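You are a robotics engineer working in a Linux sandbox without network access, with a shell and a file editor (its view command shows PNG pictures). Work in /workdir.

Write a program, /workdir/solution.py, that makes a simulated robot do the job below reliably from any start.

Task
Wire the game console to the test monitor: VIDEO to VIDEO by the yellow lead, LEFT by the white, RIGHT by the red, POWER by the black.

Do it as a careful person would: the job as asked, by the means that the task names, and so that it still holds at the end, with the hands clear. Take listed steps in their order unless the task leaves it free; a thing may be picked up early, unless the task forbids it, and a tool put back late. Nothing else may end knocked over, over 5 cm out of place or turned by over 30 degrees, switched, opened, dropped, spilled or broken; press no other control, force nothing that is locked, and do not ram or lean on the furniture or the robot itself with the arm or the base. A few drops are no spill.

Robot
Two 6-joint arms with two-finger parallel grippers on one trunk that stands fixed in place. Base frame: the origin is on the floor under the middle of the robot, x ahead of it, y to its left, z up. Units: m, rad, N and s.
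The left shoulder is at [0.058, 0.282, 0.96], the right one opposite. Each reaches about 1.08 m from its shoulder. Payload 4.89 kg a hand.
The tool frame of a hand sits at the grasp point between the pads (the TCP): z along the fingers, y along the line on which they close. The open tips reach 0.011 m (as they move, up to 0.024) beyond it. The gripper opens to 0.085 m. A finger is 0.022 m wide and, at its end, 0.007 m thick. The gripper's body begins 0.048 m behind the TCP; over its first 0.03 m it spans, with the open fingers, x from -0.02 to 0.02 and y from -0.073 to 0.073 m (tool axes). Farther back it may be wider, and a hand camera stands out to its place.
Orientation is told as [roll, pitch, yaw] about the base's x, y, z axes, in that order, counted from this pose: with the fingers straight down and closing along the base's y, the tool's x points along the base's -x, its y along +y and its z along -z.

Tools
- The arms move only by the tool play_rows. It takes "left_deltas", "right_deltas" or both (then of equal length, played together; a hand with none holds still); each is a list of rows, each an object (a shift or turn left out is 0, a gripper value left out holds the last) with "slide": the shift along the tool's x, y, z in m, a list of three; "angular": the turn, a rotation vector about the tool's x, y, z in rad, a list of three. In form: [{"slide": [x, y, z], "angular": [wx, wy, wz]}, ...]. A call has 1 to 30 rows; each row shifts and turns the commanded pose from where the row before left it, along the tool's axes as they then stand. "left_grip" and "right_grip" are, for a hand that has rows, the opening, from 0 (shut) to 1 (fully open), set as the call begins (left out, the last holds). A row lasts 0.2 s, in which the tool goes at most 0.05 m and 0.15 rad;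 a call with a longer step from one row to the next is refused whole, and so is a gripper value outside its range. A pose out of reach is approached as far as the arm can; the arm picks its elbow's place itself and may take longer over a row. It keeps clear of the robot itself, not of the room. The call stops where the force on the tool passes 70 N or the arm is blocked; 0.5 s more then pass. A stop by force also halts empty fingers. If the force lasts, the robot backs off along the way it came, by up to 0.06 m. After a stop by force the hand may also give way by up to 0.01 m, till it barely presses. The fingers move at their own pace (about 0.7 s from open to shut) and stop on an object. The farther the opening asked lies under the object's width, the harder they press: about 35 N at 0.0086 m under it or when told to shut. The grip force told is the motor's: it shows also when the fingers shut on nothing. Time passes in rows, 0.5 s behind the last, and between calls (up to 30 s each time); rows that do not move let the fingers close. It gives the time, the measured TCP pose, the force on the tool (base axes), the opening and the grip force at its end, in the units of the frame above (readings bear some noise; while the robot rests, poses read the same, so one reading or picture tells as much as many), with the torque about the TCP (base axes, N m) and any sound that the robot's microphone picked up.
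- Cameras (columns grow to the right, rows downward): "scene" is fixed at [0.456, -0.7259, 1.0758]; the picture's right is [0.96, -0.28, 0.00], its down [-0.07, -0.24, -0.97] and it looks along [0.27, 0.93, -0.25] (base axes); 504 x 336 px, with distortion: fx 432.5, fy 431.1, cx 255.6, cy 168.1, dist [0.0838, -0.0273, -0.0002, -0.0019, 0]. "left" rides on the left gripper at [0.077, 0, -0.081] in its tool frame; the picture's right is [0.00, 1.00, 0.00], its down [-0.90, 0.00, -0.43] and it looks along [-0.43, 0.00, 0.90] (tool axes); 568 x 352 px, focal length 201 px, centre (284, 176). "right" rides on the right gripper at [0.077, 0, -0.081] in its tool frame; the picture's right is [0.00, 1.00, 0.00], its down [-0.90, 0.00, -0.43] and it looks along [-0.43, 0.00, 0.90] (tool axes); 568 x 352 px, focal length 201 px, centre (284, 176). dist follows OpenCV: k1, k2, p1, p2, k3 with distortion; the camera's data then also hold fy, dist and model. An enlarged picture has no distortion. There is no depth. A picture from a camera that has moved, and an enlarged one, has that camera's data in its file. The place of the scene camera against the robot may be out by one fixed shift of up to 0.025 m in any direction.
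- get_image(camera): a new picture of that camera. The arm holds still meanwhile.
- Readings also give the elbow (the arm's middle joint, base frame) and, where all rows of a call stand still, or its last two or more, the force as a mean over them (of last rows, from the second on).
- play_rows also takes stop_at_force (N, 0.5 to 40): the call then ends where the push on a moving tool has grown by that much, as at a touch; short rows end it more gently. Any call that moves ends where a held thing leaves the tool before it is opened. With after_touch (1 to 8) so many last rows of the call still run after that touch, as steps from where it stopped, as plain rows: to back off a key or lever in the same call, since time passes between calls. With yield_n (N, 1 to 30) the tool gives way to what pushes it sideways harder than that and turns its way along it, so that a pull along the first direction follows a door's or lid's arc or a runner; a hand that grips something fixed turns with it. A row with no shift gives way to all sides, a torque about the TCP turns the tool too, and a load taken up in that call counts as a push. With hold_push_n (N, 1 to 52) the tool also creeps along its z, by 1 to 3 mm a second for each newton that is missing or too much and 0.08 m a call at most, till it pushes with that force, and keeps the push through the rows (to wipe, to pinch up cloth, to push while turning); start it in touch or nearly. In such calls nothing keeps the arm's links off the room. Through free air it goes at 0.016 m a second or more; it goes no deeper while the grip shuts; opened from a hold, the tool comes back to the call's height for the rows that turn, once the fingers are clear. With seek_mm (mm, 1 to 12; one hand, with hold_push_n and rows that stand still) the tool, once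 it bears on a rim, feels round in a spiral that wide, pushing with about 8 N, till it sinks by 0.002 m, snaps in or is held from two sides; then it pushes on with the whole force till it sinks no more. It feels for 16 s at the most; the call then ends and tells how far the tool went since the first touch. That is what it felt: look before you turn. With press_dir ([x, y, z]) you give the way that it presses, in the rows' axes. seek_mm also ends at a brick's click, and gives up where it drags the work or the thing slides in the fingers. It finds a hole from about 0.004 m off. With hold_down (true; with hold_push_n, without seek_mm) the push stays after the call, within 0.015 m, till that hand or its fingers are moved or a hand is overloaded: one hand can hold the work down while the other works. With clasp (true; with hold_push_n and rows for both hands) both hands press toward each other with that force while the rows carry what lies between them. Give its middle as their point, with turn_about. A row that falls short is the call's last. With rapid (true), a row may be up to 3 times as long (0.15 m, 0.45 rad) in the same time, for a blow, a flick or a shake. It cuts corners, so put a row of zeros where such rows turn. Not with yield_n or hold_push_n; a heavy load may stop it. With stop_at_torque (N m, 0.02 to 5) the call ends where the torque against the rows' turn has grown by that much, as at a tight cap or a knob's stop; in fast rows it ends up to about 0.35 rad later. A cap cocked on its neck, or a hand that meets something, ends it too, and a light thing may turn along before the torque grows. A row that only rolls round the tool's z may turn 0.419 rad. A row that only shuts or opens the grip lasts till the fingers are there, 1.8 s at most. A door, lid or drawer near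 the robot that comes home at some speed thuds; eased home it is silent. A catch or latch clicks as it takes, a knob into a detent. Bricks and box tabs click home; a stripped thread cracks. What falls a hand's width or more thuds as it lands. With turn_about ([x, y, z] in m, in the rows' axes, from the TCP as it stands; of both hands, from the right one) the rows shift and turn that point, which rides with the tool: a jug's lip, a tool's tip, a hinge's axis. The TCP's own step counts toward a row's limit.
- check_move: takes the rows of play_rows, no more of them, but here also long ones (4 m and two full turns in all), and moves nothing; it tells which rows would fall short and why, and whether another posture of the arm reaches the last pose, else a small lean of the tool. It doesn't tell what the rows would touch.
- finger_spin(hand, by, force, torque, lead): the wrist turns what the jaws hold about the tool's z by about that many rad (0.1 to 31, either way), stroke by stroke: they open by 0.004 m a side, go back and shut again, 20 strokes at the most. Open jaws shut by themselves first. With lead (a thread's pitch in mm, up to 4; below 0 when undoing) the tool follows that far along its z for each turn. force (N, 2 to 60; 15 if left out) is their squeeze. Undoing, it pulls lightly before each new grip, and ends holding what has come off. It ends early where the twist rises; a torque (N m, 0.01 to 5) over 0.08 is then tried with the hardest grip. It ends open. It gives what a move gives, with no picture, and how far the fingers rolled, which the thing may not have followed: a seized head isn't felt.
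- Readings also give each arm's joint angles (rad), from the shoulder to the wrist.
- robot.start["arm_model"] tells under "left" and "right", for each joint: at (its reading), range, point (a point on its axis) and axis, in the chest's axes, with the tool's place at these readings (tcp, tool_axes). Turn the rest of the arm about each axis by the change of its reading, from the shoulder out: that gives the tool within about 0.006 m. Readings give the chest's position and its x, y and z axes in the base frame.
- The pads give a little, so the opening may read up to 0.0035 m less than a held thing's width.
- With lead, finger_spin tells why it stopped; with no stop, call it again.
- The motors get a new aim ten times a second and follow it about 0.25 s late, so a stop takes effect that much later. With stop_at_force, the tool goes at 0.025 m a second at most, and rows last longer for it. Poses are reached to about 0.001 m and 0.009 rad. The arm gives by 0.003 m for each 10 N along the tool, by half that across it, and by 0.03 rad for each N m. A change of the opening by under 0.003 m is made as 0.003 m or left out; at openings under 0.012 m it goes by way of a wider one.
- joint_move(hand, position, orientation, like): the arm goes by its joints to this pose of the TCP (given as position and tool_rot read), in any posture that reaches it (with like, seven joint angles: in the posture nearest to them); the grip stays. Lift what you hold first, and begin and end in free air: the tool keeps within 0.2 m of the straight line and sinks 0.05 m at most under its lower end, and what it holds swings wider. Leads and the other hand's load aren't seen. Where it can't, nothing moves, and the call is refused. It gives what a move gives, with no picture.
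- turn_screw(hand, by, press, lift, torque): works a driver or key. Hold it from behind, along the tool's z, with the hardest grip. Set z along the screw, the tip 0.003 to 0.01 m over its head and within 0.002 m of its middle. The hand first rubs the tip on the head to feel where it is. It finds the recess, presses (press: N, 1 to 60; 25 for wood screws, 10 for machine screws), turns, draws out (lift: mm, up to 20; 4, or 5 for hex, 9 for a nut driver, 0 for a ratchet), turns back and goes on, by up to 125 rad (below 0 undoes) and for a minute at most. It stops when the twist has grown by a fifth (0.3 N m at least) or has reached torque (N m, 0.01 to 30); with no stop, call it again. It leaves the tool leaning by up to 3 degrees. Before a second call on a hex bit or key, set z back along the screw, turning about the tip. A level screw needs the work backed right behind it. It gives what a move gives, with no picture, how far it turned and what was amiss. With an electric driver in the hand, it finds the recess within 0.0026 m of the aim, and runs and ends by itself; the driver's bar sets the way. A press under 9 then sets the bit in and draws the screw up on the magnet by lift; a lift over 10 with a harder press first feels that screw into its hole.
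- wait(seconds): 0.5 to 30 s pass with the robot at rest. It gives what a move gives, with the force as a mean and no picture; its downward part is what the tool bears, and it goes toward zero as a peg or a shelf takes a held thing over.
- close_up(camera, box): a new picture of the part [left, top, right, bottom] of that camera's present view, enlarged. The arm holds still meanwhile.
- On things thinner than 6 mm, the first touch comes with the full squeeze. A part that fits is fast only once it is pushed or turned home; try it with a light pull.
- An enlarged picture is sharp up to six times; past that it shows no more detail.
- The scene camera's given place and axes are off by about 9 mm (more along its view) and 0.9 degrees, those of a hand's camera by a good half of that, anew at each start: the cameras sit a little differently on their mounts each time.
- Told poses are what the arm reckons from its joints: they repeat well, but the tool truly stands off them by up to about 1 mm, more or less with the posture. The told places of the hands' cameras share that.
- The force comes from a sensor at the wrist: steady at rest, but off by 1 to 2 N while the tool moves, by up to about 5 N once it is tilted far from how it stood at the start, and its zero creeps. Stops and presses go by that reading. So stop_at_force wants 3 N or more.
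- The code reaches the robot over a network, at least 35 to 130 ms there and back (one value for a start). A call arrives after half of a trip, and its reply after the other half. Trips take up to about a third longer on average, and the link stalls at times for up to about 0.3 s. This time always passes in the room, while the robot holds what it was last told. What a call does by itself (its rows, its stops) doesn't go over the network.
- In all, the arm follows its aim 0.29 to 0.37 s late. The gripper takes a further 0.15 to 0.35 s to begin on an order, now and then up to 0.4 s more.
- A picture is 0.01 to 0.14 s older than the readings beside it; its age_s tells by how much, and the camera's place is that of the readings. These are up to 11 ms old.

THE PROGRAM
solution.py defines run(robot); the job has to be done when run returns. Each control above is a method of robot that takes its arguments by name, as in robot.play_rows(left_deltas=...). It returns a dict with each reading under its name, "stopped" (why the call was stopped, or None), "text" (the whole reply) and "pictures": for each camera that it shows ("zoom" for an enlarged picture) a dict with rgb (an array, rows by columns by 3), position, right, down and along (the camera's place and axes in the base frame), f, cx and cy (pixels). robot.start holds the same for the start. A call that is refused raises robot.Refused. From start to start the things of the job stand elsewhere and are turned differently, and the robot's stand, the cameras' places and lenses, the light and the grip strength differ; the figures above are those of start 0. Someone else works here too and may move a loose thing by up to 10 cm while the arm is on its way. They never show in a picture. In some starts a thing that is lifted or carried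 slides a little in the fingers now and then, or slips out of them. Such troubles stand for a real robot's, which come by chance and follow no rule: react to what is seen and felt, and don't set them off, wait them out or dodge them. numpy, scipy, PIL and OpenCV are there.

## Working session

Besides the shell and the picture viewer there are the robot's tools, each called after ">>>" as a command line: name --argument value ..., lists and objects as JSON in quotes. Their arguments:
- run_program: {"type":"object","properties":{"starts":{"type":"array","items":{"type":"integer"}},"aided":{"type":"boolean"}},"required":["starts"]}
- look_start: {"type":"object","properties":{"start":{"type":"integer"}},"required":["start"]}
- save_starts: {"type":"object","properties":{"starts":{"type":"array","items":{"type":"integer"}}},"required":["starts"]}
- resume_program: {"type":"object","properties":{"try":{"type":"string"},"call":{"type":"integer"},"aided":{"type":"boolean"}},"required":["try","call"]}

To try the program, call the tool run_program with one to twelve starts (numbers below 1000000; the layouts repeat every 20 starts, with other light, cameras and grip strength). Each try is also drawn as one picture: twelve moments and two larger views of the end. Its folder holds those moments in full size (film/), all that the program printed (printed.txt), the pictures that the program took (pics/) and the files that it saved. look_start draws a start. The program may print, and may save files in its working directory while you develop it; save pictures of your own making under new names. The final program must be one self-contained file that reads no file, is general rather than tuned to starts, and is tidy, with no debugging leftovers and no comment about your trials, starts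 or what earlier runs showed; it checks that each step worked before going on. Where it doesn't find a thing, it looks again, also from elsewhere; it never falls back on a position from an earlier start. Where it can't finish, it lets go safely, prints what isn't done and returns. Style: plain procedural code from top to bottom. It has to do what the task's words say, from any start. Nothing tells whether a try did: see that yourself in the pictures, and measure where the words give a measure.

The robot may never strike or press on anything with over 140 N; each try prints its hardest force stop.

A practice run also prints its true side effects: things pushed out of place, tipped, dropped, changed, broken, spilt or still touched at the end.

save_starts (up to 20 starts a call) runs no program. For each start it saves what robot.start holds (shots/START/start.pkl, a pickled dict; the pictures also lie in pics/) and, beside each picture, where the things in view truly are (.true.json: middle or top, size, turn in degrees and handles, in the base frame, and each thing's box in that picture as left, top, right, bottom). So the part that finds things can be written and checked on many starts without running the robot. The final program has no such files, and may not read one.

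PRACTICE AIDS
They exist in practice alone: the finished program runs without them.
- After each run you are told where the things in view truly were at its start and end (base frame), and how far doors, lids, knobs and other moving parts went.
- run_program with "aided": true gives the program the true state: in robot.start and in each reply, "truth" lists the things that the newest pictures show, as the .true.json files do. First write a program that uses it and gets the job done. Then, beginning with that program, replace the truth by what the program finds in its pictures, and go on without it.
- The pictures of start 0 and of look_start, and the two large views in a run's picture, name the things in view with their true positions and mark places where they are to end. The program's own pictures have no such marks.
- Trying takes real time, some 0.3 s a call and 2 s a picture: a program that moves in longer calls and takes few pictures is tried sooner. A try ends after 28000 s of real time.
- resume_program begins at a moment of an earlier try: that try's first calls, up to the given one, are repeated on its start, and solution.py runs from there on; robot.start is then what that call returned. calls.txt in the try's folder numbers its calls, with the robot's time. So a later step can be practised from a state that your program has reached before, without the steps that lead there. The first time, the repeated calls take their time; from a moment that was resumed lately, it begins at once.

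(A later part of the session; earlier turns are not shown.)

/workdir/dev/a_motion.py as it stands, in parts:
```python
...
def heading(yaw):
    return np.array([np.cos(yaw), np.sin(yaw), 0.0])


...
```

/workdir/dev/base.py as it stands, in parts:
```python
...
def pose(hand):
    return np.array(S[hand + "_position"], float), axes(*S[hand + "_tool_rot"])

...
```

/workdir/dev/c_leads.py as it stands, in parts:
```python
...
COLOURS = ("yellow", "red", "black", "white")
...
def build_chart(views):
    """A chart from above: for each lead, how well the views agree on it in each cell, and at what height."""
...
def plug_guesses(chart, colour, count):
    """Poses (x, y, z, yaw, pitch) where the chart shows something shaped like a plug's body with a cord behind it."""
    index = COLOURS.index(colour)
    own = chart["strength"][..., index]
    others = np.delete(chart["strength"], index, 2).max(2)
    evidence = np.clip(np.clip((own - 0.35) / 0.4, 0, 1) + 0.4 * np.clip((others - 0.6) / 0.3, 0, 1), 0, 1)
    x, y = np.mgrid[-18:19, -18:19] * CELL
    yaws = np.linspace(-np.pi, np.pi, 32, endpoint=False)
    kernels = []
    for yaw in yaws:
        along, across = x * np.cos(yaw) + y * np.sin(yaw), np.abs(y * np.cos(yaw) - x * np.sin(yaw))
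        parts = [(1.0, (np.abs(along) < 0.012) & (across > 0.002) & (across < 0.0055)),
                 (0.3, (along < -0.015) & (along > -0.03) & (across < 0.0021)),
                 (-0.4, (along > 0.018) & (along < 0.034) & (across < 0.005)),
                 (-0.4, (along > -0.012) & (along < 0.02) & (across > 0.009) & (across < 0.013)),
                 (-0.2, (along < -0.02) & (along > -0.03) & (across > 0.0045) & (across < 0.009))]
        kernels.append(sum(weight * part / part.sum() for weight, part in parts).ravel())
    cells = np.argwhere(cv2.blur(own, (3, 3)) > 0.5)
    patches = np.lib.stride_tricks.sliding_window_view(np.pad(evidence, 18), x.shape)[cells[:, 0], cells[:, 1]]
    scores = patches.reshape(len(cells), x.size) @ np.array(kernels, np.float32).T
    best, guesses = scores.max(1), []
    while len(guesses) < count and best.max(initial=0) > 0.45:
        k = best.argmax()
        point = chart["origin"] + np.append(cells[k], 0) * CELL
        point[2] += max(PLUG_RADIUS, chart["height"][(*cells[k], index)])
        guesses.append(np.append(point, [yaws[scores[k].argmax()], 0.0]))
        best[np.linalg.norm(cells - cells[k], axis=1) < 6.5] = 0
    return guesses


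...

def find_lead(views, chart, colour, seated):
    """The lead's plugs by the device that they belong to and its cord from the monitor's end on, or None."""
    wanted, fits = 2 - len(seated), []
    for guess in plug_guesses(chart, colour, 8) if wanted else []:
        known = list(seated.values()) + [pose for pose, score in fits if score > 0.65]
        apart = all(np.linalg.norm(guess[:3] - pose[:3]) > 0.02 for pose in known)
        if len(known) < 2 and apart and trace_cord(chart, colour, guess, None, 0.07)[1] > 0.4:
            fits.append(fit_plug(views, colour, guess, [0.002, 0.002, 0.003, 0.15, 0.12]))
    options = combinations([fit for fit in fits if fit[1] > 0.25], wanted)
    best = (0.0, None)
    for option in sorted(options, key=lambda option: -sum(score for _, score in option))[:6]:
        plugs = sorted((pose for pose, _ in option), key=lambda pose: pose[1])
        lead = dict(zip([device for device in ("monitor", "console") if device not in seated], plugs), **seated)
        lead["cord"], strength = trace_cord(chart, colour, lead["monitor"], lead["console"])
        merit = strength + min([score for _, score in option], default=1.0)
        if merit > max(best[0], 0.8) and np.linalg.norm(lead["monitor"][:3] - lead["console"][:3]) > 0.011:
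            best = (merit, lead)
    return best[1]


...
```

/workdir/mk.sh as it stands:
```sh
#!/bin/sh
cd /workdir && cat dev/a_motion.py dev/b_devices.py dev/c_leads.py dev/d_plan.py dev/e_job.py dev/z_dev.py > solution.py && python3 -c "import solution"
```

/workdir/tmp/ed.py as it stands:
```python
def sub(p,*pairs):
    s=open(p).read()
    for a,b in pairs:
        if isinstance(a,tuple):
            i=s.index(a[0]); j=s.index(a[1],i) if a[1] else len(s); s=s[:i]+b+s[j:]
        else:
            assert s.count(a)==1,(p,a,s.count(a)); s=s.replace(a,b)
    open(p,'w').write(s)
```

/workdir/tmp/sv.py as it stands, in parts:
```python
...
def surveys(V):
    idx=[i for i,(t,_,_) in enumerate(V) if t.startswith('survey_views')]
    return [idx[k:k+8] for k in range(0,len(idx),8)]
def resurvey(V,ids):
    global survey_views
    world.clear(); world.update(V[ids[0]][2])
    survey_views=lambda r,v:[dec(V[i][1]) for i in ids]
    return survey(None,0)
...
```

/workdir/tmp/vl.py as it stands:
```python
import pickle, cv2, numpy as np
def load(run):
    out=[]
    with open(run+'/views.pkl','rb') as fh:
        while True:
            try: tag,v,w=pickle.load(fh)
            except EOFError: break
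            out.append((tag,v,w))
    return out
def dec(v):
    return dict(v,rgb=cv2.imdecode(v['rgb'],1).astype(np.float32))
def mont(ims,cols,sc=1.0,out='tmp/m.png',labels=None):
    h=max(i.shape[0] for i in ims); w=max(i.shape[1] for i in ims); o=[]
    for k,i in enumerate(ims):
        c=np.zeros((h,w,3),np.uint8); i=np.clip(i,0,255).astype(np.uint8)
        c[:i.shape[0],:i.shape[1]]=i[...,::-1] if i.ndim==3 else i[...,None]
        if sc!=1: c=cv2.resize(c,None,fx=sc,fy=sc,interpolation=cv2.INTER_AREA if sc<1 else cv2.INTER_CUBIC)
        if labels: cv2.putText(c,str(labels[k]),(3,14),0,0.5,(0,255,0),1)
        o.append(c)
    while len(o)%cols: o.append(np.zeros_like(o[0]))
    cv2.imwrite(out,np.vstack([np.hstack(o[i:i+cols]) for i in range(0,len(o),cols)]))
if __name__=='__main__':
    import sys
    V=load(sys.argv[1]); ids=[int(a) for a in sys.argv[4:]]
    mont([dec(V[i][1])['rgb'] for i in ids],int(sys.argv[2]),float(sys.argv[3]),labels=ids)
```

View /workdir/tmp/m.png

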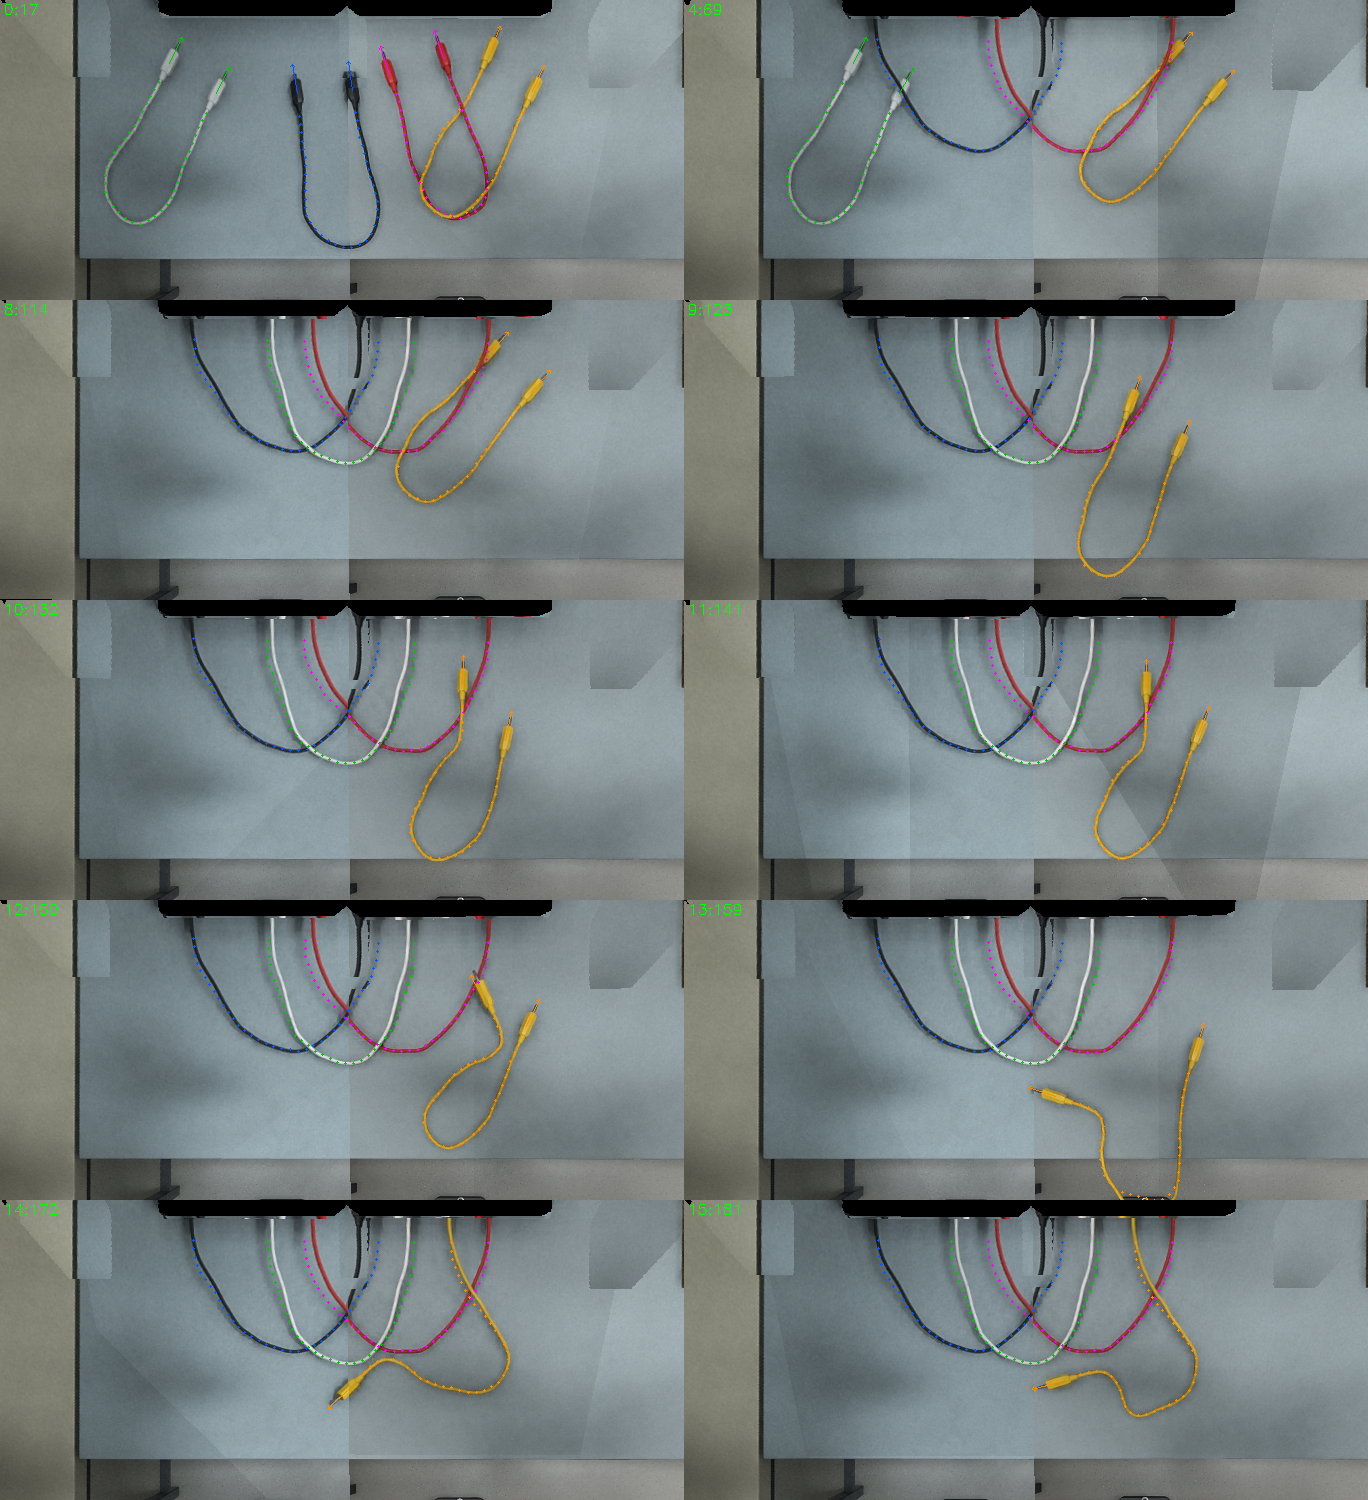

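```bash
cd /workdir; cat > tmp/t10.py <<'EOF'
import sys; sys.path.insert(0,'tmp')
from sv import *
for run in sys.argv[1:]:
    V=load(run); last=None; print(run)
    for i,(t,v,w) in enumerate(V):
        d=w['devices']
        if len(d)==2 and i>=14:
            cur=np.concatenate([d['console'][[0,1,3]],d['monitor'][[0,1,3]]])
            if last is None or np.abs(cur-last).max()>1e-5: print(i,V[i-1][0][:30].ljust(30),cur)
            last=cur
    print(w['mounts'],w['table'])
EOF
python3 tmp/t10.py runs/009_start6 runs/009_start16; python3 -c "
import pickle
s=pickle.load(open('shots/0/start.pkl','rb')); print(s['arm_model']['left']['range'])"
```

```text
runs/009_start6
14 calibrate                      [ 0.6926  0.2111 -0.0276  0.6992 -0.0366  0.0029]
16 see_seam/calibrate             [ 0.6919  0.2112 -0.032   0.7    -0.035   0.0023]
17 seat_console                   [ 0.702   0.2077 -0.0308  0.7    -0.035   0.0023]
25 survey_views/survey            [ 0.7003  0.2073 -0.0019  0.7003 -0.0356  0.0042]
27 plug_in/see_to                 [ 0.7016  0.2076 -0.0011  0.7003 -0.0356  0.0042]
38 survey_views/survey            [ 0.7007  0.207   0.0016  0.7006 -0.0357  0.0047]
40 plug_in/see_to                 [ 0.7007  0.207   0.0016  0.7007 -0.0351  0.001 ]
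51 survey_views/survey            [ 0.7004  0.2067 -0.0024  0.7002 -0.0356  0.0047]
53 plug_in/see_to                 [ 0.7004  0.2067 -0.0024  0.699  -0.0348  0.0035]
64 survey_views/survey            [ 0.7005  0.2071  0.0008  0.7006 -0.0356  0.0055]
66 plug_in/see_to                 [ 0.7011  0.2079  0.0001  0.7006 -0.0356  0.0055]
77 survey_views/survey            [ 0.7005  0.2065 -0.0009  0.7004 -0.0357  0.0025]
86 survey_views/survey            [ 0.7005  0.2069  0.0003  0.7003 -0.0355  0.0021]
95 survey_views/survey            [ 0.7007  0.2069 -0.0002  0.7001 -0.0357  0.0037]
97 plug_in/see_to                 [ 0.7013  0.2079 -0.0011  0.7001 -0.0357  0.0037]
110 survey_views/survey            [ 0.7005  0.2069 -0.001   0.7003 -0.0355  0.0044]
112 plug_in/see_to                 [ 0.7005  0.2069 -0.001   0.7007 -0.0344  0.    ]
122 survey_views/survey            [ 0.7006  0.2069 -0.001   0.7006 -0.0359 -0.0022]
131 survey_views/survey            [ 0.7002  0.2065 -0.0009  0.7004 -0.0356  0.0021]
140 survey_views/survey            [ 0.7006  0.2068 -0.001   0.7006 -0.036   0.0018]
149 survey_views/survey            [ 0.7004  0.2065 -0.001   0.7006 -0.036   0.0032]
158 survey_views/survey            [ 0.7006  0.2069 -0.001   0.7003 -0.0358  0.0064]
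167 survey_views/survey            [ 0.7003  0.207  -0.001   0.7007 -0.0356  0.0086]
169 plug_in/see_to                 [ 0.7003  0.207  -0.001   0.6995 -0.0353 -0.0014]
180 survey_views/survey            [ 0.7008  0.207  -0.001   0.701  -0.0362 -0.0005]
189 survey_views/survey            [ 0.7002  0.2066 -0.0009  0.7005 -0.0355 -0.0008]
191 plug_in/see_to                 [ 0.7016  0.2077 -0.0011  0.7005 -0.0355 -0.0008]
{'left': array([-0.0008, -0.0025,  0.0035,  0.0071, -0.0017,  0.0005]), 'right': array([ 0.0021,  0.0028,  0.0013, -0.0034, -0.0045,  0.0011])} 0.7403324281711043
runs/009_start16
14 calibrate                      [ 0.7998  0.1164  0.0027  0.8001 -0.1361  0.0039]
16 see_seam/calibrate             [ 0.7994  0.116   0.0002  0.8003 -0.1351  0.0043]
17 seat_console                   [ 0.8004  0.1159  0.0038  0.8003 -0.1351  0.0043]
25 survey_views/survey            [ 0.8004  0.1153  0.0008  0.8006 -0.1354  0.0054]
27 plug_in/see_to                 [ 0.7998  0.1154  0.0006  0.8006 -0.1354  0.0054]
38 survey_views/survey            [ 0.8003  0.1154  0.0033  0.801  -0.1354  0.0088]
40 plug_in/see_to                 [ 0.801   0.1156  0.0039  0.801  -0.1354  0.0088]
50 survey_views/survey            [ 0.8003  0.1153  0.0036  0.8006 -0.1357  0.0057]
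52 plug_in/see_to                 [ 0.8003  0.1153  0.0036  0.8001 -0.1352  0.0034]
63 survey_views/survey            [ 0.8001  0.1154  0.0064  0.8006 -0.1356  0.0063]
65 plug_in/see_to                 [ 0.8001  0.1154  0.0064  0.8004 -0.1349  0.0014]
75 survey_views/survey            [ 0.8003  0.1153  0.0041  0.8005 -0.1357  0.0068]
84 survey_views/survey            [ 0.8003  0.1153  0.0042  0.8005 -0.1356  0.0086]
93 survey_views/survey            [ 0.8002  0.1152  0.0026  0.8006 -0.1358  0.0065]
102 survey_views/survey            [ 0.8002  0.1153  0.0047  0.8005 -0.1358  0.0077]
111 survey_views/survey            [ 0.8001  0.1153  0.0022  0.8004 -0.1356  0.0066]
120 survey_views/survey            [ 0.8002  0.1152  0.0023  0.8005 -0.1357  0.0073]
122 plug_in/see_to                 [ 0.7998  0.1155  0.0016  0.8005 -0.1357  0.0073]
132 survey_views/survey            [ 0.8003  0.115   0.0016  0.8004 -0.1356  0.0077]
134 plug_in/see_to                 [ 0.8003  0.115   0.0016  0.8003 -0.1351  0.0046]
145 survey_views/survey            [ 0.8001  0.1151  0.0016  0.8005 -0.1357  0.0044]
154 survey_views/survey            [ 0.8001  0.1153  0.0016  0.8005 -0.1356  0.0056]
163 survey_views/survey            [ 0.8002  0.1153  0.0016  0.8011 -0.1352 -0.0007]
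165 plug_in/see_to                 [ 0.8002  0.1153  0.0016  0.8    -0.1352 -0.0007]
175 survey_views/survey            [ 0.8002  0.1152  0.0016  0.8012 -0.1356 -0.0001]
177 plug_in/see_to                 [ 0.8001  0.1156  0.0016  0.8012 -0.1356 -0.0001]
{'left': array([ 0.0072,  0.0057, -0.0096,  0.0068,  0.0006, -0.0062]), 'right': array([ 0.0025, -0.0061,  0.0026, -0.0019,  0.0058, -0.0013])} 0.7401455871490144
[[-2.96706, 2.96706], [-1.65806, 1.95477], [0.0, 0.0], [0.03491, 2.86234], [-1.15192, 4.76475], [-2.96706, 2.96706], [-3.05433, 3.05433]]
```

```bash
cd /workdir; cat > tmp/p1.py <<'EOF'
import sys; sys.path.insert(0,'tmp')
from ed import sub
sub('dev/c_leads.py',
('''        apart = all(np.linalg.norm(guess[:3] - pose[:3]) > 0.02 for pose in known)
        if len(known) < 2 and apart and''','''        if len(known) < 2 and all(lie_apart(guess, pose) for pose in known) and'''),
('''        if merit > max(best[0], 0.8) and np.linalg.norm(lead["monitor"][:3] - lead["console"][:3]) > 0.011:
''','''        STATS.append((colour, [round(s, 2) for _, s in option], round(strength, 2), len(np.unique(np.round(lead["cord"][:, :2] / 0.01), axis=0)), np.round([p[:3] for p in plugs], 3).tolist()))
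        if merit > max(best[0], 0.8) and lie_apart(lead["monitor"], lead["console"]):
'''),
('def find_lead(','''STATS = []
def lie_apart(first, second):
    """Whether these are the poses of two plugs rather than two readings of one."""
    offset = (first - second)[:3]
    return np.hypot(offset @ heading(second[3]) / 0.024, offset @ heading(second[3] + np.pi / 2) / 0.009) > 1


def find_lead('''),
('< 6.5] = 0','< 5] = 0'),
('plug_guesses(chart, colour, 8)','plug_guesses(chart, colour, 10)'))
EOF
python3 tmp/p1.py; cat > tmp/t11.py <<'EOF'
import sys; sys.path.insert(0,'tmp')
from sv import *
for run in sys.argv[1:]:
    V=load(run); S=surveys(V)
    for k in range(len(S)):
        STATS.clear(); t=time.time(); leads,views=resurvey(V,S[k])
        print(run[-7:],k,[c[0] for c in COLOURS if c not in leads],round(time.time()-t,1))
        for s in STATS:
            if s[1]: print('     ',s[0],[float(x) for x in s[1]],*s[2:])
EOF
(python3 tmp/t11.py runs/009_start18 runs/009_start13 | grep -v seat > tmp/o1.txt &  python3 tmp/t11.py runs/009_start6 runs/009_start16 | grep -v seat > tmp/o2.txt; wait); grep -v "red\|yellow\|black" tmp/o1.txt | head -90
```

```text
start18 0 [] 4.4
      white [0.78, 0.74] 0.85 43 [[0.679, 0.01, 0.749], [0.687, 0.076, 0.748]]
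start18 1 [] 4.5
      white [0.78, 0.7] 0.85 40 [[0.679, 0.01, 0.748], [0.687, 0.076, 0.748]]
start18 2 [] 3.3
      white [0.79, 0.7] 0.82 38 [[0.679, 0.01, 0.748], [0.687, 0.076, 0.748]]
start18 3 [] 3.0
      white [0.79, 0.7] 0.83 38 [[0.679, 0.01, 0.748], [0.687, 0.076, 0.748]]
start18 4 [] 2.8
      white [0.78, 0.67] 0.83 38 [[0.679, 0.01, 0.748], [0.687, 0.076, 0.748]]
start18 5 [] 2.7
      white [0.79, 0.65] 0.86 42 [[0.624, 0.038, 0.748], [0.632, 0.077, 0.748]]
start18 6 [] 2.7
      white [0.79, 0.66] 0.85 42 [[0.624, 0.038, 0.748], [0.631, 0.078, 0.748]]
      white [0.79, 0.31] 0.68 41 [[0.624, 0.038, 0.748], [0.421, 0.164, 0.757]]
      white [0.31, 0.66] 0.71 44 [[0.631, 0.078, 0.748], [0.421, 0.164, 0.757]]
start18 7 [] 2.7
      white [0.77, 0.66] 0.85 42 [[0.624, 0.037, 0.748], [0.632, 0.077, 0.748]]
      white [0.77, 0.3] 0.68 40 [[0.624, 0.037, 0.748], [0.422, 0.163, 0.754]]
      white [0.3, 0.66] 0.7 46 [[0.632, 0.077, 0.748], [0.422, 0.163, 0.754]]
start18 8 [] 1.8
      white [0.78, 0.67] 0.86 43 [[0.623, 0.038, 0.749], [0.632, 0.077, 0.748]]
start18 9 [] 3.8
      white [0.75, 0.63] 0.88 43 [[0.62, 0.067, 0.75], [0.63, 0.083, 0.748]]
      white [0.75, 0.45] 0.73 45 [[0.62, 0.067, 0.75], [0.46, 0.141, 0.767]]
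      white [0.75, 0.44] 0.08 44 [[0.673, -0.508, 0.76], [0.62, 0.067, 0.75]]
      white [0.75, 0.38] 0.17 44 [[0.681, -0.517, 0.762], [0.62, 0.067, 0.75]]
      white [0.75, 0.35] 0.03 44 [[0.705, -0.494, 0.759], [0.62, 0.067, 0.75]]
      white [0.75, 0.35] 0.72 44 [[0.62, 0.067, 0.75], [0.424, 0.172, 0.76]]
start18 10 [] 3.3
      white [0.72, 0.61] 0.85 39 [[0.619, 0.067, 0.749], [0.629, 0.083, 0.747]]
      white [0.72, 0.42] 0.08 43 [[0.707, -0.492, 0.755], [0.619, 0.067, 0.749]]
      white [0.72, 0.42] 0.19 44 [[0.683, -0.519, 0.757], [0.619, 0.067, 0.749]]
      white [0.72, 0.42] 0.1 43 [[0.673, -0.509, 0.759], [0.619, 0.067, 0.749]]
      white [0.61, 0.42] 0.09 42 [[0.707, -0.492, 0.755], [0.629, 0.083, 0.747]]
      white [0.61, 0.42] 0.21 41 [[0.683, -0.519, 0.757], [0.629, 0.083, 0.747]]
start18 11 [] 2.9
      white [0.74, 0.63] 0.86 41 [[0.619, 0.067, 0.75], [0.629, 0.083, 0.747]]
      white [0.74, 0.45] 0.12 42 [[0.672, -0.505, 0.76], [0.619, 0.067, 0.75]]
      white [0.74, 0.43] 0.08 40 [[0.706, -0.492, 0.755], [0.619, 0.067, 0.75]]
      white [0.74, 0.42] 0.21 47 [[0.683, -0.519, 0.757], [0.619, 0.067, 0.75]]
      white [0.63, 0.45] 0.12 42 [[0.672, -0.505, 0.76], [0.629, 0.083, 0.747]]
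      white [0.74, 0.33] 0.09 46 [[0.709, -0.503, 0.752], [0.619, 0.067, 0.75]]
start18 12 [] 3.1
      white [0.73, 0.63] 0.85 42 [[0.62, 0.067, 0.75], [0.629, 0.083, 0.747]]
      white [0.73, 0.46] 0.1 45 [[0.673, -0.506, 0.759], [0.62, 0.067, 0.75]]
      white [0.73, 0.42] 0.2 42 [[0.682, -0.518, 0.759], [0.62, 0.067, 0.75]]
      white [0.73, 0.41] 0.19 43 [[0.703, -0.495, 0.761], [0.62, 0.067, 0.75]]
      white [0.63, 0.46] 0.11 40 [[0.673, -0.506, 0.759], [0.629, 0.083, 0.747]]
      white [0.73, 0.36] 0.11 45 [[0.709, -0.5, 0.753], [0.62, 0.067, 0.75]]
start18 13 [] 3.6
      white [0.74, 0.62] 0.87 41 [[0.62, 0.067, 0.75], [0.629, 0.083, 0.748]]
      white [0.74, 0.45] 0.07 42 [[0.707, -0.492, 0.755], [0.62, 0.067, 0.75]]
      white [0.74, 0.41] 0.1 44 [[0.672, -0.506, 0.761], [0.62, 0.067, 0.75]]
      white [0.74, 0.39] 0.19 43 [[0.681, -0.515, 0.762], [0.62, 0.067, 0.75]]
      white [0.74, 0.34] 0.11 44 [[0.706, -0.504, 0.756], [0.62, 0.067, 0.75]]
      white [0.62, 0.45] 0.1 42 [[0.707, -0.492, 0.755], [0.629, 0.083, 0.748]]
start18 14 [] 3.0
      white [0.73, 0.62] 0.86 42 [[0.62, 0.067, 0.75], [0.629, 0.083, 0.748]]
      white [0.73, 0.43] 0.11 42 [[0.672, -0.506, 0.761], [0.62, 0.067, 0.75]]
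      white [0.73, 0.4] 0.2 41 [[0.682, -0.517, 0.759], [0.62, 0.067, 0.75]]
      white [0.73, 0.39] 0.08 44 [[0.679, -0.482, 0.765], [0.62, 0.067, 0.75]]
      white [0.73, 0.36] 0.1 44 [[0.707, -0.497, 0.755], [0.62, 0.067, 0.75]]
      white [0.62, 0.43] 0.11 42 [[0.672, -0.506, 0.761], [0.629, 0.083, 0.748]]
start18 15 [] 3.0
      white [0.67, 0.79] 0.89 40 [[0.619, 0.067, 0.75], [0.63, 0.083, 0.748]]
      white [0.43, 0.79] 0.75 41 [[0.619, 0.067, 0.75], [0.426, 0.144, 0.775]]
      white [0.42, 0.79] 0.19 42 [[0.684, -0.519, 0.758], [0.619, 0.067, 0.75]]
      white [0.41, 0.79] 0.78 42 [[0.619, 0.067, 0.75], [0.461, 0.137, 0.77]]
      white [0.32, 0.79] 0.14 42 [[0.672, -0.484, 0.767], [0.619, 0.067, 0.75]]
      white [0.43, 0.67] 0.76 40 [[0.63, 0.083, 0.748], [0.426, 0.144, 0.775]]
start18 16 [] 2.5
      white [0.84, 0.8] 0.89 41 [[0.622, 0.069, 0.749], [0.637, 0.137, 0.748]]
      white [0.84, 0.43] 0.65 40 [[0.454, 0.133, 0.758], [0.637, 0.137, 0.748]]
      white [0.43, 0.8] 0.8 45 [[0.622, 0.069, 0.749], [0.454, 0.133, 0.758]]
start18 17 [] 2.1
      white [0.84, 0.86] 0.88 41 [[0.589, 0.078, 0.751], [0.616, 0.135, 0.748]]
start18 18 [] 2.2
      white [0.86, 0.7] 0.87 42 [[0.536, -0.074, 0.75], [0.612, 0.132, 0.747]]
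start18 19 [] 2.0
      white [0.86, 0.73] 0.86 44 [[0.538, -0.074, 0.749], [0.64, 0.141, 0.748]]
start18 20 [] 2.1
      white [0.7] 0.89 43 [[0.545, -0.084, 0.749]]
start18 21 [] 2.0
start13 0 [] 4.1
      white [0.78, 0.75] 0.85 42 [[0.618, 0.019, 0.747], [0.62, 0.08, 0.747]]
start13 1 [] 3.6
      white [0.79, 0.73] 0.85 45 [[0.618, 0.02, 0.748], [0.62, 0.081, 0.747]]
      white [0.79, 0.26] 0.68 45 [[0.62, 0.081, 0.747], [0.424, 0.165, 0.758]]
      white [0.26, 0.73] 0.7 44 [[0.618, 0.02, 0.748], [0.424, 0.165, 0.758]]
```

```bash
cd /workdir; cat > tmp/t12.py <<'EOF'
import sys; sys.path.insert(0,'tmp')
from sv import *
V=load('runs/009_start18'); S=surveys(V)
for k in (10,11,12,13):
    leads,views=resurvey(V,S[k]); chart=build_chart(views); chart['strength'][:,150:,3]=0; STATS.clear()
    find_lead(views,chart,'white',{}); print(k,*STATS,sep='\n   ')
EOF
python3 tmp/t12.py | grep -v seat | sed 's/np.float64//g'; python3 - <<'EOF'
import re
for f in ('tmp/o1.txt','tmp/o2.txt'):
    cur=None; seen=set(); rows=[]
    for l in open('/workdir/'+f):
        if l.startswith('start') or l.startswith('_start') or l[0]!=' ': cur=l.strip(); seen=set(); 
        else:
            m=re.match(r'\s+(\w+) \[(.*?)\] (\S+) (\d+)',l); c=m[1]
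            if c in seen: continue
            seen.add(c); sc=min(map(float,m[2].split(','))); rows.append((round(sc+float(m[3]),2),sc,float(m[3]),int(m[4]),c,cur))
    for r in sorted(rows)[:12]: print(r)
    print(min(r[3] for r in rows))
EOF
grep -v "^ " tmp/o1.txt tmp/o2.txt | grep -v "\[\]"
```

```text
10
   ('white', [(0.47), (0.47)], np.float32(0.92), 28, [[0.674, -0.508, 0.758], [0.701, -0.49, 0.756]])
   ('white', [(0.47), (0.42)], np.float32(0.91), 23, [[0.684, -0.519, 0.757], [0.701, -0.49, 0.756]])
   ('white', [(0.47), (0.42)], np.float32(0.91), 23, [[0.684, -0.519, 0.757], [0.674, -0.508, 0.758]])
   ('white', [(0.39), (0.47)], np.float32(0.88), 29, [[0.683, -0.517, 0.76], [0.701, -0.49, 0.756]])
   ('white', [(0.39), (0.47)], np.float32(0.89), 29, [[0.683, -0.517, 0.76], [0.674, -0.508, 0.758]])
   ('white', [(0.47), (0.34)], np.float32(0.91), 26, [[0.707, -0.51, 0.755], [0.701, -0.49, 0.756]])
11
   ('white', [(0.47), (0.43)], np.float32(0.92), 22, [[0.673, -0.506, 0.759], [0.707, -0.492, 0.755]])
   ('white', [(0.47), (0.42)], np.float32(0.9), 28, [[0.683, -0.518, 0.758], [0.673, -0.506, 0.759]])
   ('white', [(0.43), (0.42)], np.float32(0.9), 27, [[0.683, -0.518, 0.758], [0.707, -0.492, 0.755]])
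   ('white', [(0.39), (0.47)], np.float32(0.92), 27, [[0.679, -0.514, 0.763], [0.673, -0.506, 0.759]])
   ('white', [(0.35), (0.47)], np.float32(0.92), 22, [[0.673, -0.506, 0.759], [0.706, -0.496, 0.755]])
   ('white', [(0.39), (0.43)], np.float32(0.92), 28, [[0.679, -0.514, 0.763], [0.707, -0.492, 0.755]])
12
   ('white', [(0.46), (0.43)], np.float32(0.9), 23, [[0.683, -0.518, 0.758], [0.709, -0.494, 0.753]])
   ('white', [(0.46), (0.43)], np.float32(0.92), 22, [[0.672, -0.507, 0.761], [0.709, -0.494, 0.753]])
   ('white', [(0.42), (0.46)], np.float32(0.91), 26, [[0.683, -0.519, 0.757], [0.709, -0.494, 0.753]])
   ('white', [(0.43), (0.43)], np.float32(0.91), 24, [[0.683, -0.518, 0.758], [0.672, -0.507, 0.761]])
   ('white', [(0.42), (0.43)], np.float32(0.88), 27, [[0.683, -0.519, 0.757], [0.683, -0.518, 0.758]])
   ('white', [(0.42), (0.43)], np.float32(0.91), 28, [[0.683, -0.519, 0.757], [0.672, -0.507, 0.761]])
13
   ('white', [(0.44), (0.46)], np.float32(0.91), 24, [[0.673, -0.505, 0.76], [0.707, -0.49, 0.756]])
   ('white', [(0.46), (0.43)], np.float32(0.86), 28, [[0.703, -0.495, 0.761], [0.707, -0.49, 0.756]])
   ('white', [(0.41), (0.46)], np.float32(0.91), 23, [[0.708, -0.493, 0.754], [0.707, -0.49, 0.756]])
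   ('white', [(0.44), (0.43)], np.float32(0.92), 28, [[0.673, -0.505, 0.76], [0.703, -0.495, 0.761]])
   ('white', [(0.46), (0.4)], np.float32(0.92), 25, [[0.683, -0.518, 0.758], [0.707, -0.49, 0.756]])
   ('white', [(0.46), (0.4)], np.float32(0.92), 24, [[0.707, -0.49, 0.756], [0.671, -0.487, 0.763]])
(1.46, 0.61, 0.85, 39, 'white', 'start18 10 [] 3.3')
(1.47, 0.63, 0.84, 41, 'white', 'start13 5 [] 3.4')
(1.48, 0.62, 0.86, 42, 'white', 'start18 14 [] 3.0')
(1.48, 0.63, 0.85, 42, 'white', 'start18 12 [] 3.1')
(1.49, 0.62, 0.87, 41, 'white', 'start18 13 [] 3.6')
(1.49, 0.63, 0.86, 41, 'white', 'start18 11 [] 2.9')
(1.49, 0.63, 0.86, 42, 'white', 'start13 6 [] 4.0')
(1.49, 0.63, 0.86, 43, 'white', 'start13 7 [] 3.6')
(1.5, 0.64, 0.86, 43, 'white', 'start13 8 [] 2.9')
(1.5, 0.65, 0.85, 42, 'white', 'start13 2 [] 4.4')
(1.5, 0.67, 0.83, 38, 'white', 'start18 4 [] 2.8')
(1.51, 0.63, 0.88, 43, 'white', 'start18 9 [] 3.8')
38
(0.5, 0.42, 0.08, 43, 'white', 'start16 5 [] 4.9')
(1.31, 0.5, 0.81, 47, 'white', 'start16 2 [] 4.4')
(1.33, 0.61, 0.72, 39, 'black', 'start16 2 [] 4.4')
(1.34, 0.6, 0.74, 42, 'black', 'start16 3 [] 5.6')
(1.36, 0.57, 0.79, 40, 'black', 'start16 1 [] 3.9')
(1.38, 0.54, 0.84, 43, 'black', '_start6 2 [] 4.1')
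(1.38, 0.64, 0.74, 42, 'yellow', 'start16 10 [] 3.5')
(1.38, 0.64, 0.74, 42, 'yellow', 'start16 5 [] 4.9')
(1.39, 0.64, 0.75, 41, 'yellow', 'start16 3 [] 5.6')
(1.39, 0.65, 0.74, 40, 'yellow', 'start16 8 [] 2.9')
(1.39, 0.65, 0.74, 41, 'yellow', 'start16 4 [] 3.7')
(1.39, 0.65, 0.74, 41, 'yellow', 'start16 6 [] 2.8')
39
```

```bash
cd /workdir; grep -A12 "start16 5 " tmp/o2.txt; grep -v "      seat\|   held\|   rings\|cord seen\|close look\|front error" runs/009_start16/printed.txt | cut -c1-220 | sed 's/np.False_/F/g'; python3 tmp/sv.py runs/009_start16 0 2 4 5 6 7 8 9 | grep -v seat
```

```text
start16 5 [] 4.9
      yellow [0.79, 0.64] 0.74 42 [[0.705, -0.213, 0.747], [0.7, -0.147, 0.747]]
      yellow [0.79, 0.64] 0.74 42 [[0.705, -0.213, 0.747], [0.7, -0.147, 0.747]]
      yellow [0.64, 0.64] 0.64 46 [[0.7, -0.147, 0.747], [0.7, -0.147, 0.747]]
      yellow [0.79, 0.32] 0.55 43 [[0.524, -0.218, 0.753], [0.705, -0.213, 0.747]]
      yellow [0.79, 0.32] 0.62 40 [[0.705, -0.213, 0.747], [0.521, -0.206, 0.748]]
      yellow [0.64, 0.32] 0.57 39 [[0.524, -0.218, 0.753], [0.7, -0.147, 0.747]]
      white [0.84, 0.42] 0.08 43 [[0.722, -0.458, 0.761], [0.664, 0.209, 0.747]]
      white [0.84, 0.42] 0.86 43 [[0.704, 0.153, 0.747], [0.664, 0.209, 0.747]]
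      white [0.84, 0.36] 0.09 43 [[0.76, -0.448, 0.753], [0.664, 0.209, 0.747]]
      white [0.84, 0.3] 0.15 41 [[0.728, -0.457, 0.769], [0.664, 0.209, 0.747]]
      white [0.42, 0.42] 0.11 41 [[0.722, -0.458, 0.761], [0.704, 0.153, 0.747]]
      white [0.36, 0.42] 0.91 21 [[0.722, -0.458, 0.761], [0.76, -0.448, 0.753]]
seated [0.7994 0.116  0.7741 0.0002] [0.8004 0.1159 0.7741 0.0038] [0.7939 0.115  0.775 ]
survey 0 [('yellow', 'c', True), ('yellow', 'm', True), ('red', 'c', True), ('red', 'm', True), ('black', 'c', True), ('black', 'm', True), ('white', 'c', True), ('white', 'm', True)] -> ('red', 'console')
   direct left [ 0.6536 -0.0079  0.7461 -0.3047  0.0071] [ 0.5705 -0.0544  0.7461  0.5     0.    ]
   push short -0.001 [-7.4  2.7 -0.5]  heard: snap False
survey 1 [('yellow', 'c', True), ('yellow', 'm', True), ('red', 'm', True), ('black', 'c', True), ('black', 'm', F), ('white', 'c', True), ('white', 'm', True)] -> ('black', 'console')
   direct left [ 0.6905  0.1265  0.7451  0.0767 -0.0082] [0.6156 0.0476 0.7461 0.5    0.    ]
   push short 0.0014 [-1.5  1.6 -0.8]  heard: snap True
survey 2 [('yellow', 'c', True), ('yellow', 'm', True), ('red', 'm', True), ('black', 'm', F), ('white', 'c', True), ('white', 'm', F)] -> ('red', 'monitor')
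   direct right [ 0.6356 -0.0779  0.7471 -1.1371  0.0307] [ 0.5854 -0.0607  0.7461 -0.5     0.    ]
   push short 0.0018 [-16.4   1.    2.5]  heard: snap False
survey 3 [('yellow', 'c', F), ('yellow', 'm', True), ('black', 'm', True), ('white', 'c', True), ('white', 'm', F)] -> ('black', 'monitor')
   direct left [ 0.7086  0.0504  0.7449 -0.2913  0.0033] [ 0.5854  0.0564  0.7461 -0.5     0.    ]
   push short 0.0004 [-10.8   2.2   1.7]  heard: snap False
survey 4 [('yellow', 'c', F), ('yellow', 'm', True), ('white', 'c', True), ('white', 'm', F)] -> ('white', 'monitor')
   pull ('left', array([0.6122, 0.0831, 0.7408]), array([0.5845, 0.0716, 0.7408]))
survey 4 [('yellow', 'c', F), ('yellow', 'm', True), ('white', 'c', True), ('white', 'm', F)] -> ('white', 'monitor')
   pull ('left', array([0.6116, 0.0817, 0.7406]), array([0.5904, 0.0605, 0.7406]))
survey 4 [('yellow', 'c', F), ('yellow', 'm', True), ('white', 'c', True), ('white', 'm', F)] -> ('white', 'monitor')
   pull ('left', array([0.5626, 0.0318, 0.7406]), array([0.5511, 0.004 , 0.7406]))
survey 4 [('yellow', 'c', F), ('yellow', 'm', True), ('white', 'c', True), ('white', 'm', F)] -> ('white', 'monitor')
   pull ('right', array([0.5533, 0.0009, 0.7406]), array([ 0.5419, -0.0268,  0.7406]))
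survey 4 [('yellow', 'c', F), ('yellow', 'm', True), ('white', 'c', True), ('white', 'm', F)] -> ('white', 'monitor')
   pull ('left', array([0.6071, 0.0391, 0.7406]), array([ 0.5803, -0.0255,  0.7406]))
survey 4 [('yellow', 'c', F), ('yellow', 'm', True), ('white', 'c', True), ('white', 'm', True)] -> ('white', 'console')
   direct left [ 0.5916  0.1253  0.7481  0.888  -0.051 ] [0.5704 0.0333 0.7461 0.5    0.    ]
   push short 0.0053 [-0.9  0.4  0.5]  True
   push short 0.0052 [ 0.1 -0.1 -1.4]  True
   push short 0.0018 [ 6.5  0.5 -1.7]  heard: snap True
survey 5 [('yellow', 'c', F), ('yellow', 'm', True), ('white', 'm', True)] -> ('white', 'monitor')
   direct right [ 0.6171  0.0101  0.7489  0.7254 -0.0074] [ 0.5853 -0.017   0.7461 -0.5     0.    ]
   push short 0.0028 [-1.3  0.4  0.5]  heard: snap True
survey 6 [('yellow', 'c', F), ('yellow', 'm', True)] -> ('yellow', 'console')
   pull ('right', array([ 0.6311, -0.1563,  0.7406]), array([ 0.6011, -0.1563,  0.7406]))
survey 6 [('yellow', 'c', True), ('yellow', 'm', True)] -> ('yellow', 'console')
   relay right [ 0.6696 -0.1775  0.7469 -0.2995 -0.0097] [ 0.5703 -0.0256  0.7461  0.5     0.    ]
survey 6 [('yellow', 'c', True), ('yellow', 'm', True)] -> ('yellow', 'monitor')
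   direct right [ 0.7038 -0.212   0.7465 -0.0759 -0.0133] [ 0.5706  0.0423  0.7461 -0.5     0.    ]
   push short 0.0011 [-11.3   0.   -0.1]  heard: snap False
survey 7 [('yellow', 'c', True)] -> ('yellow', 'console')
   direct left [ 0.5751 -0.0145  0.7469  1.5096  0.0505] [ 0.5707 -0.0256  0.7461  0.5     0.    ]
   push short 0.0056 [0.1 1.2 0.9]  True
   push short 0.0053 [-0.3  0.9  0.3]  True
   push short 0.0039 [0.2 1.2 0. ]  True
   push short -0.0002 [-11.3   2.1   1.8]  heard: snap False
survey 8 [] -> None
real 837 cpu 80
```

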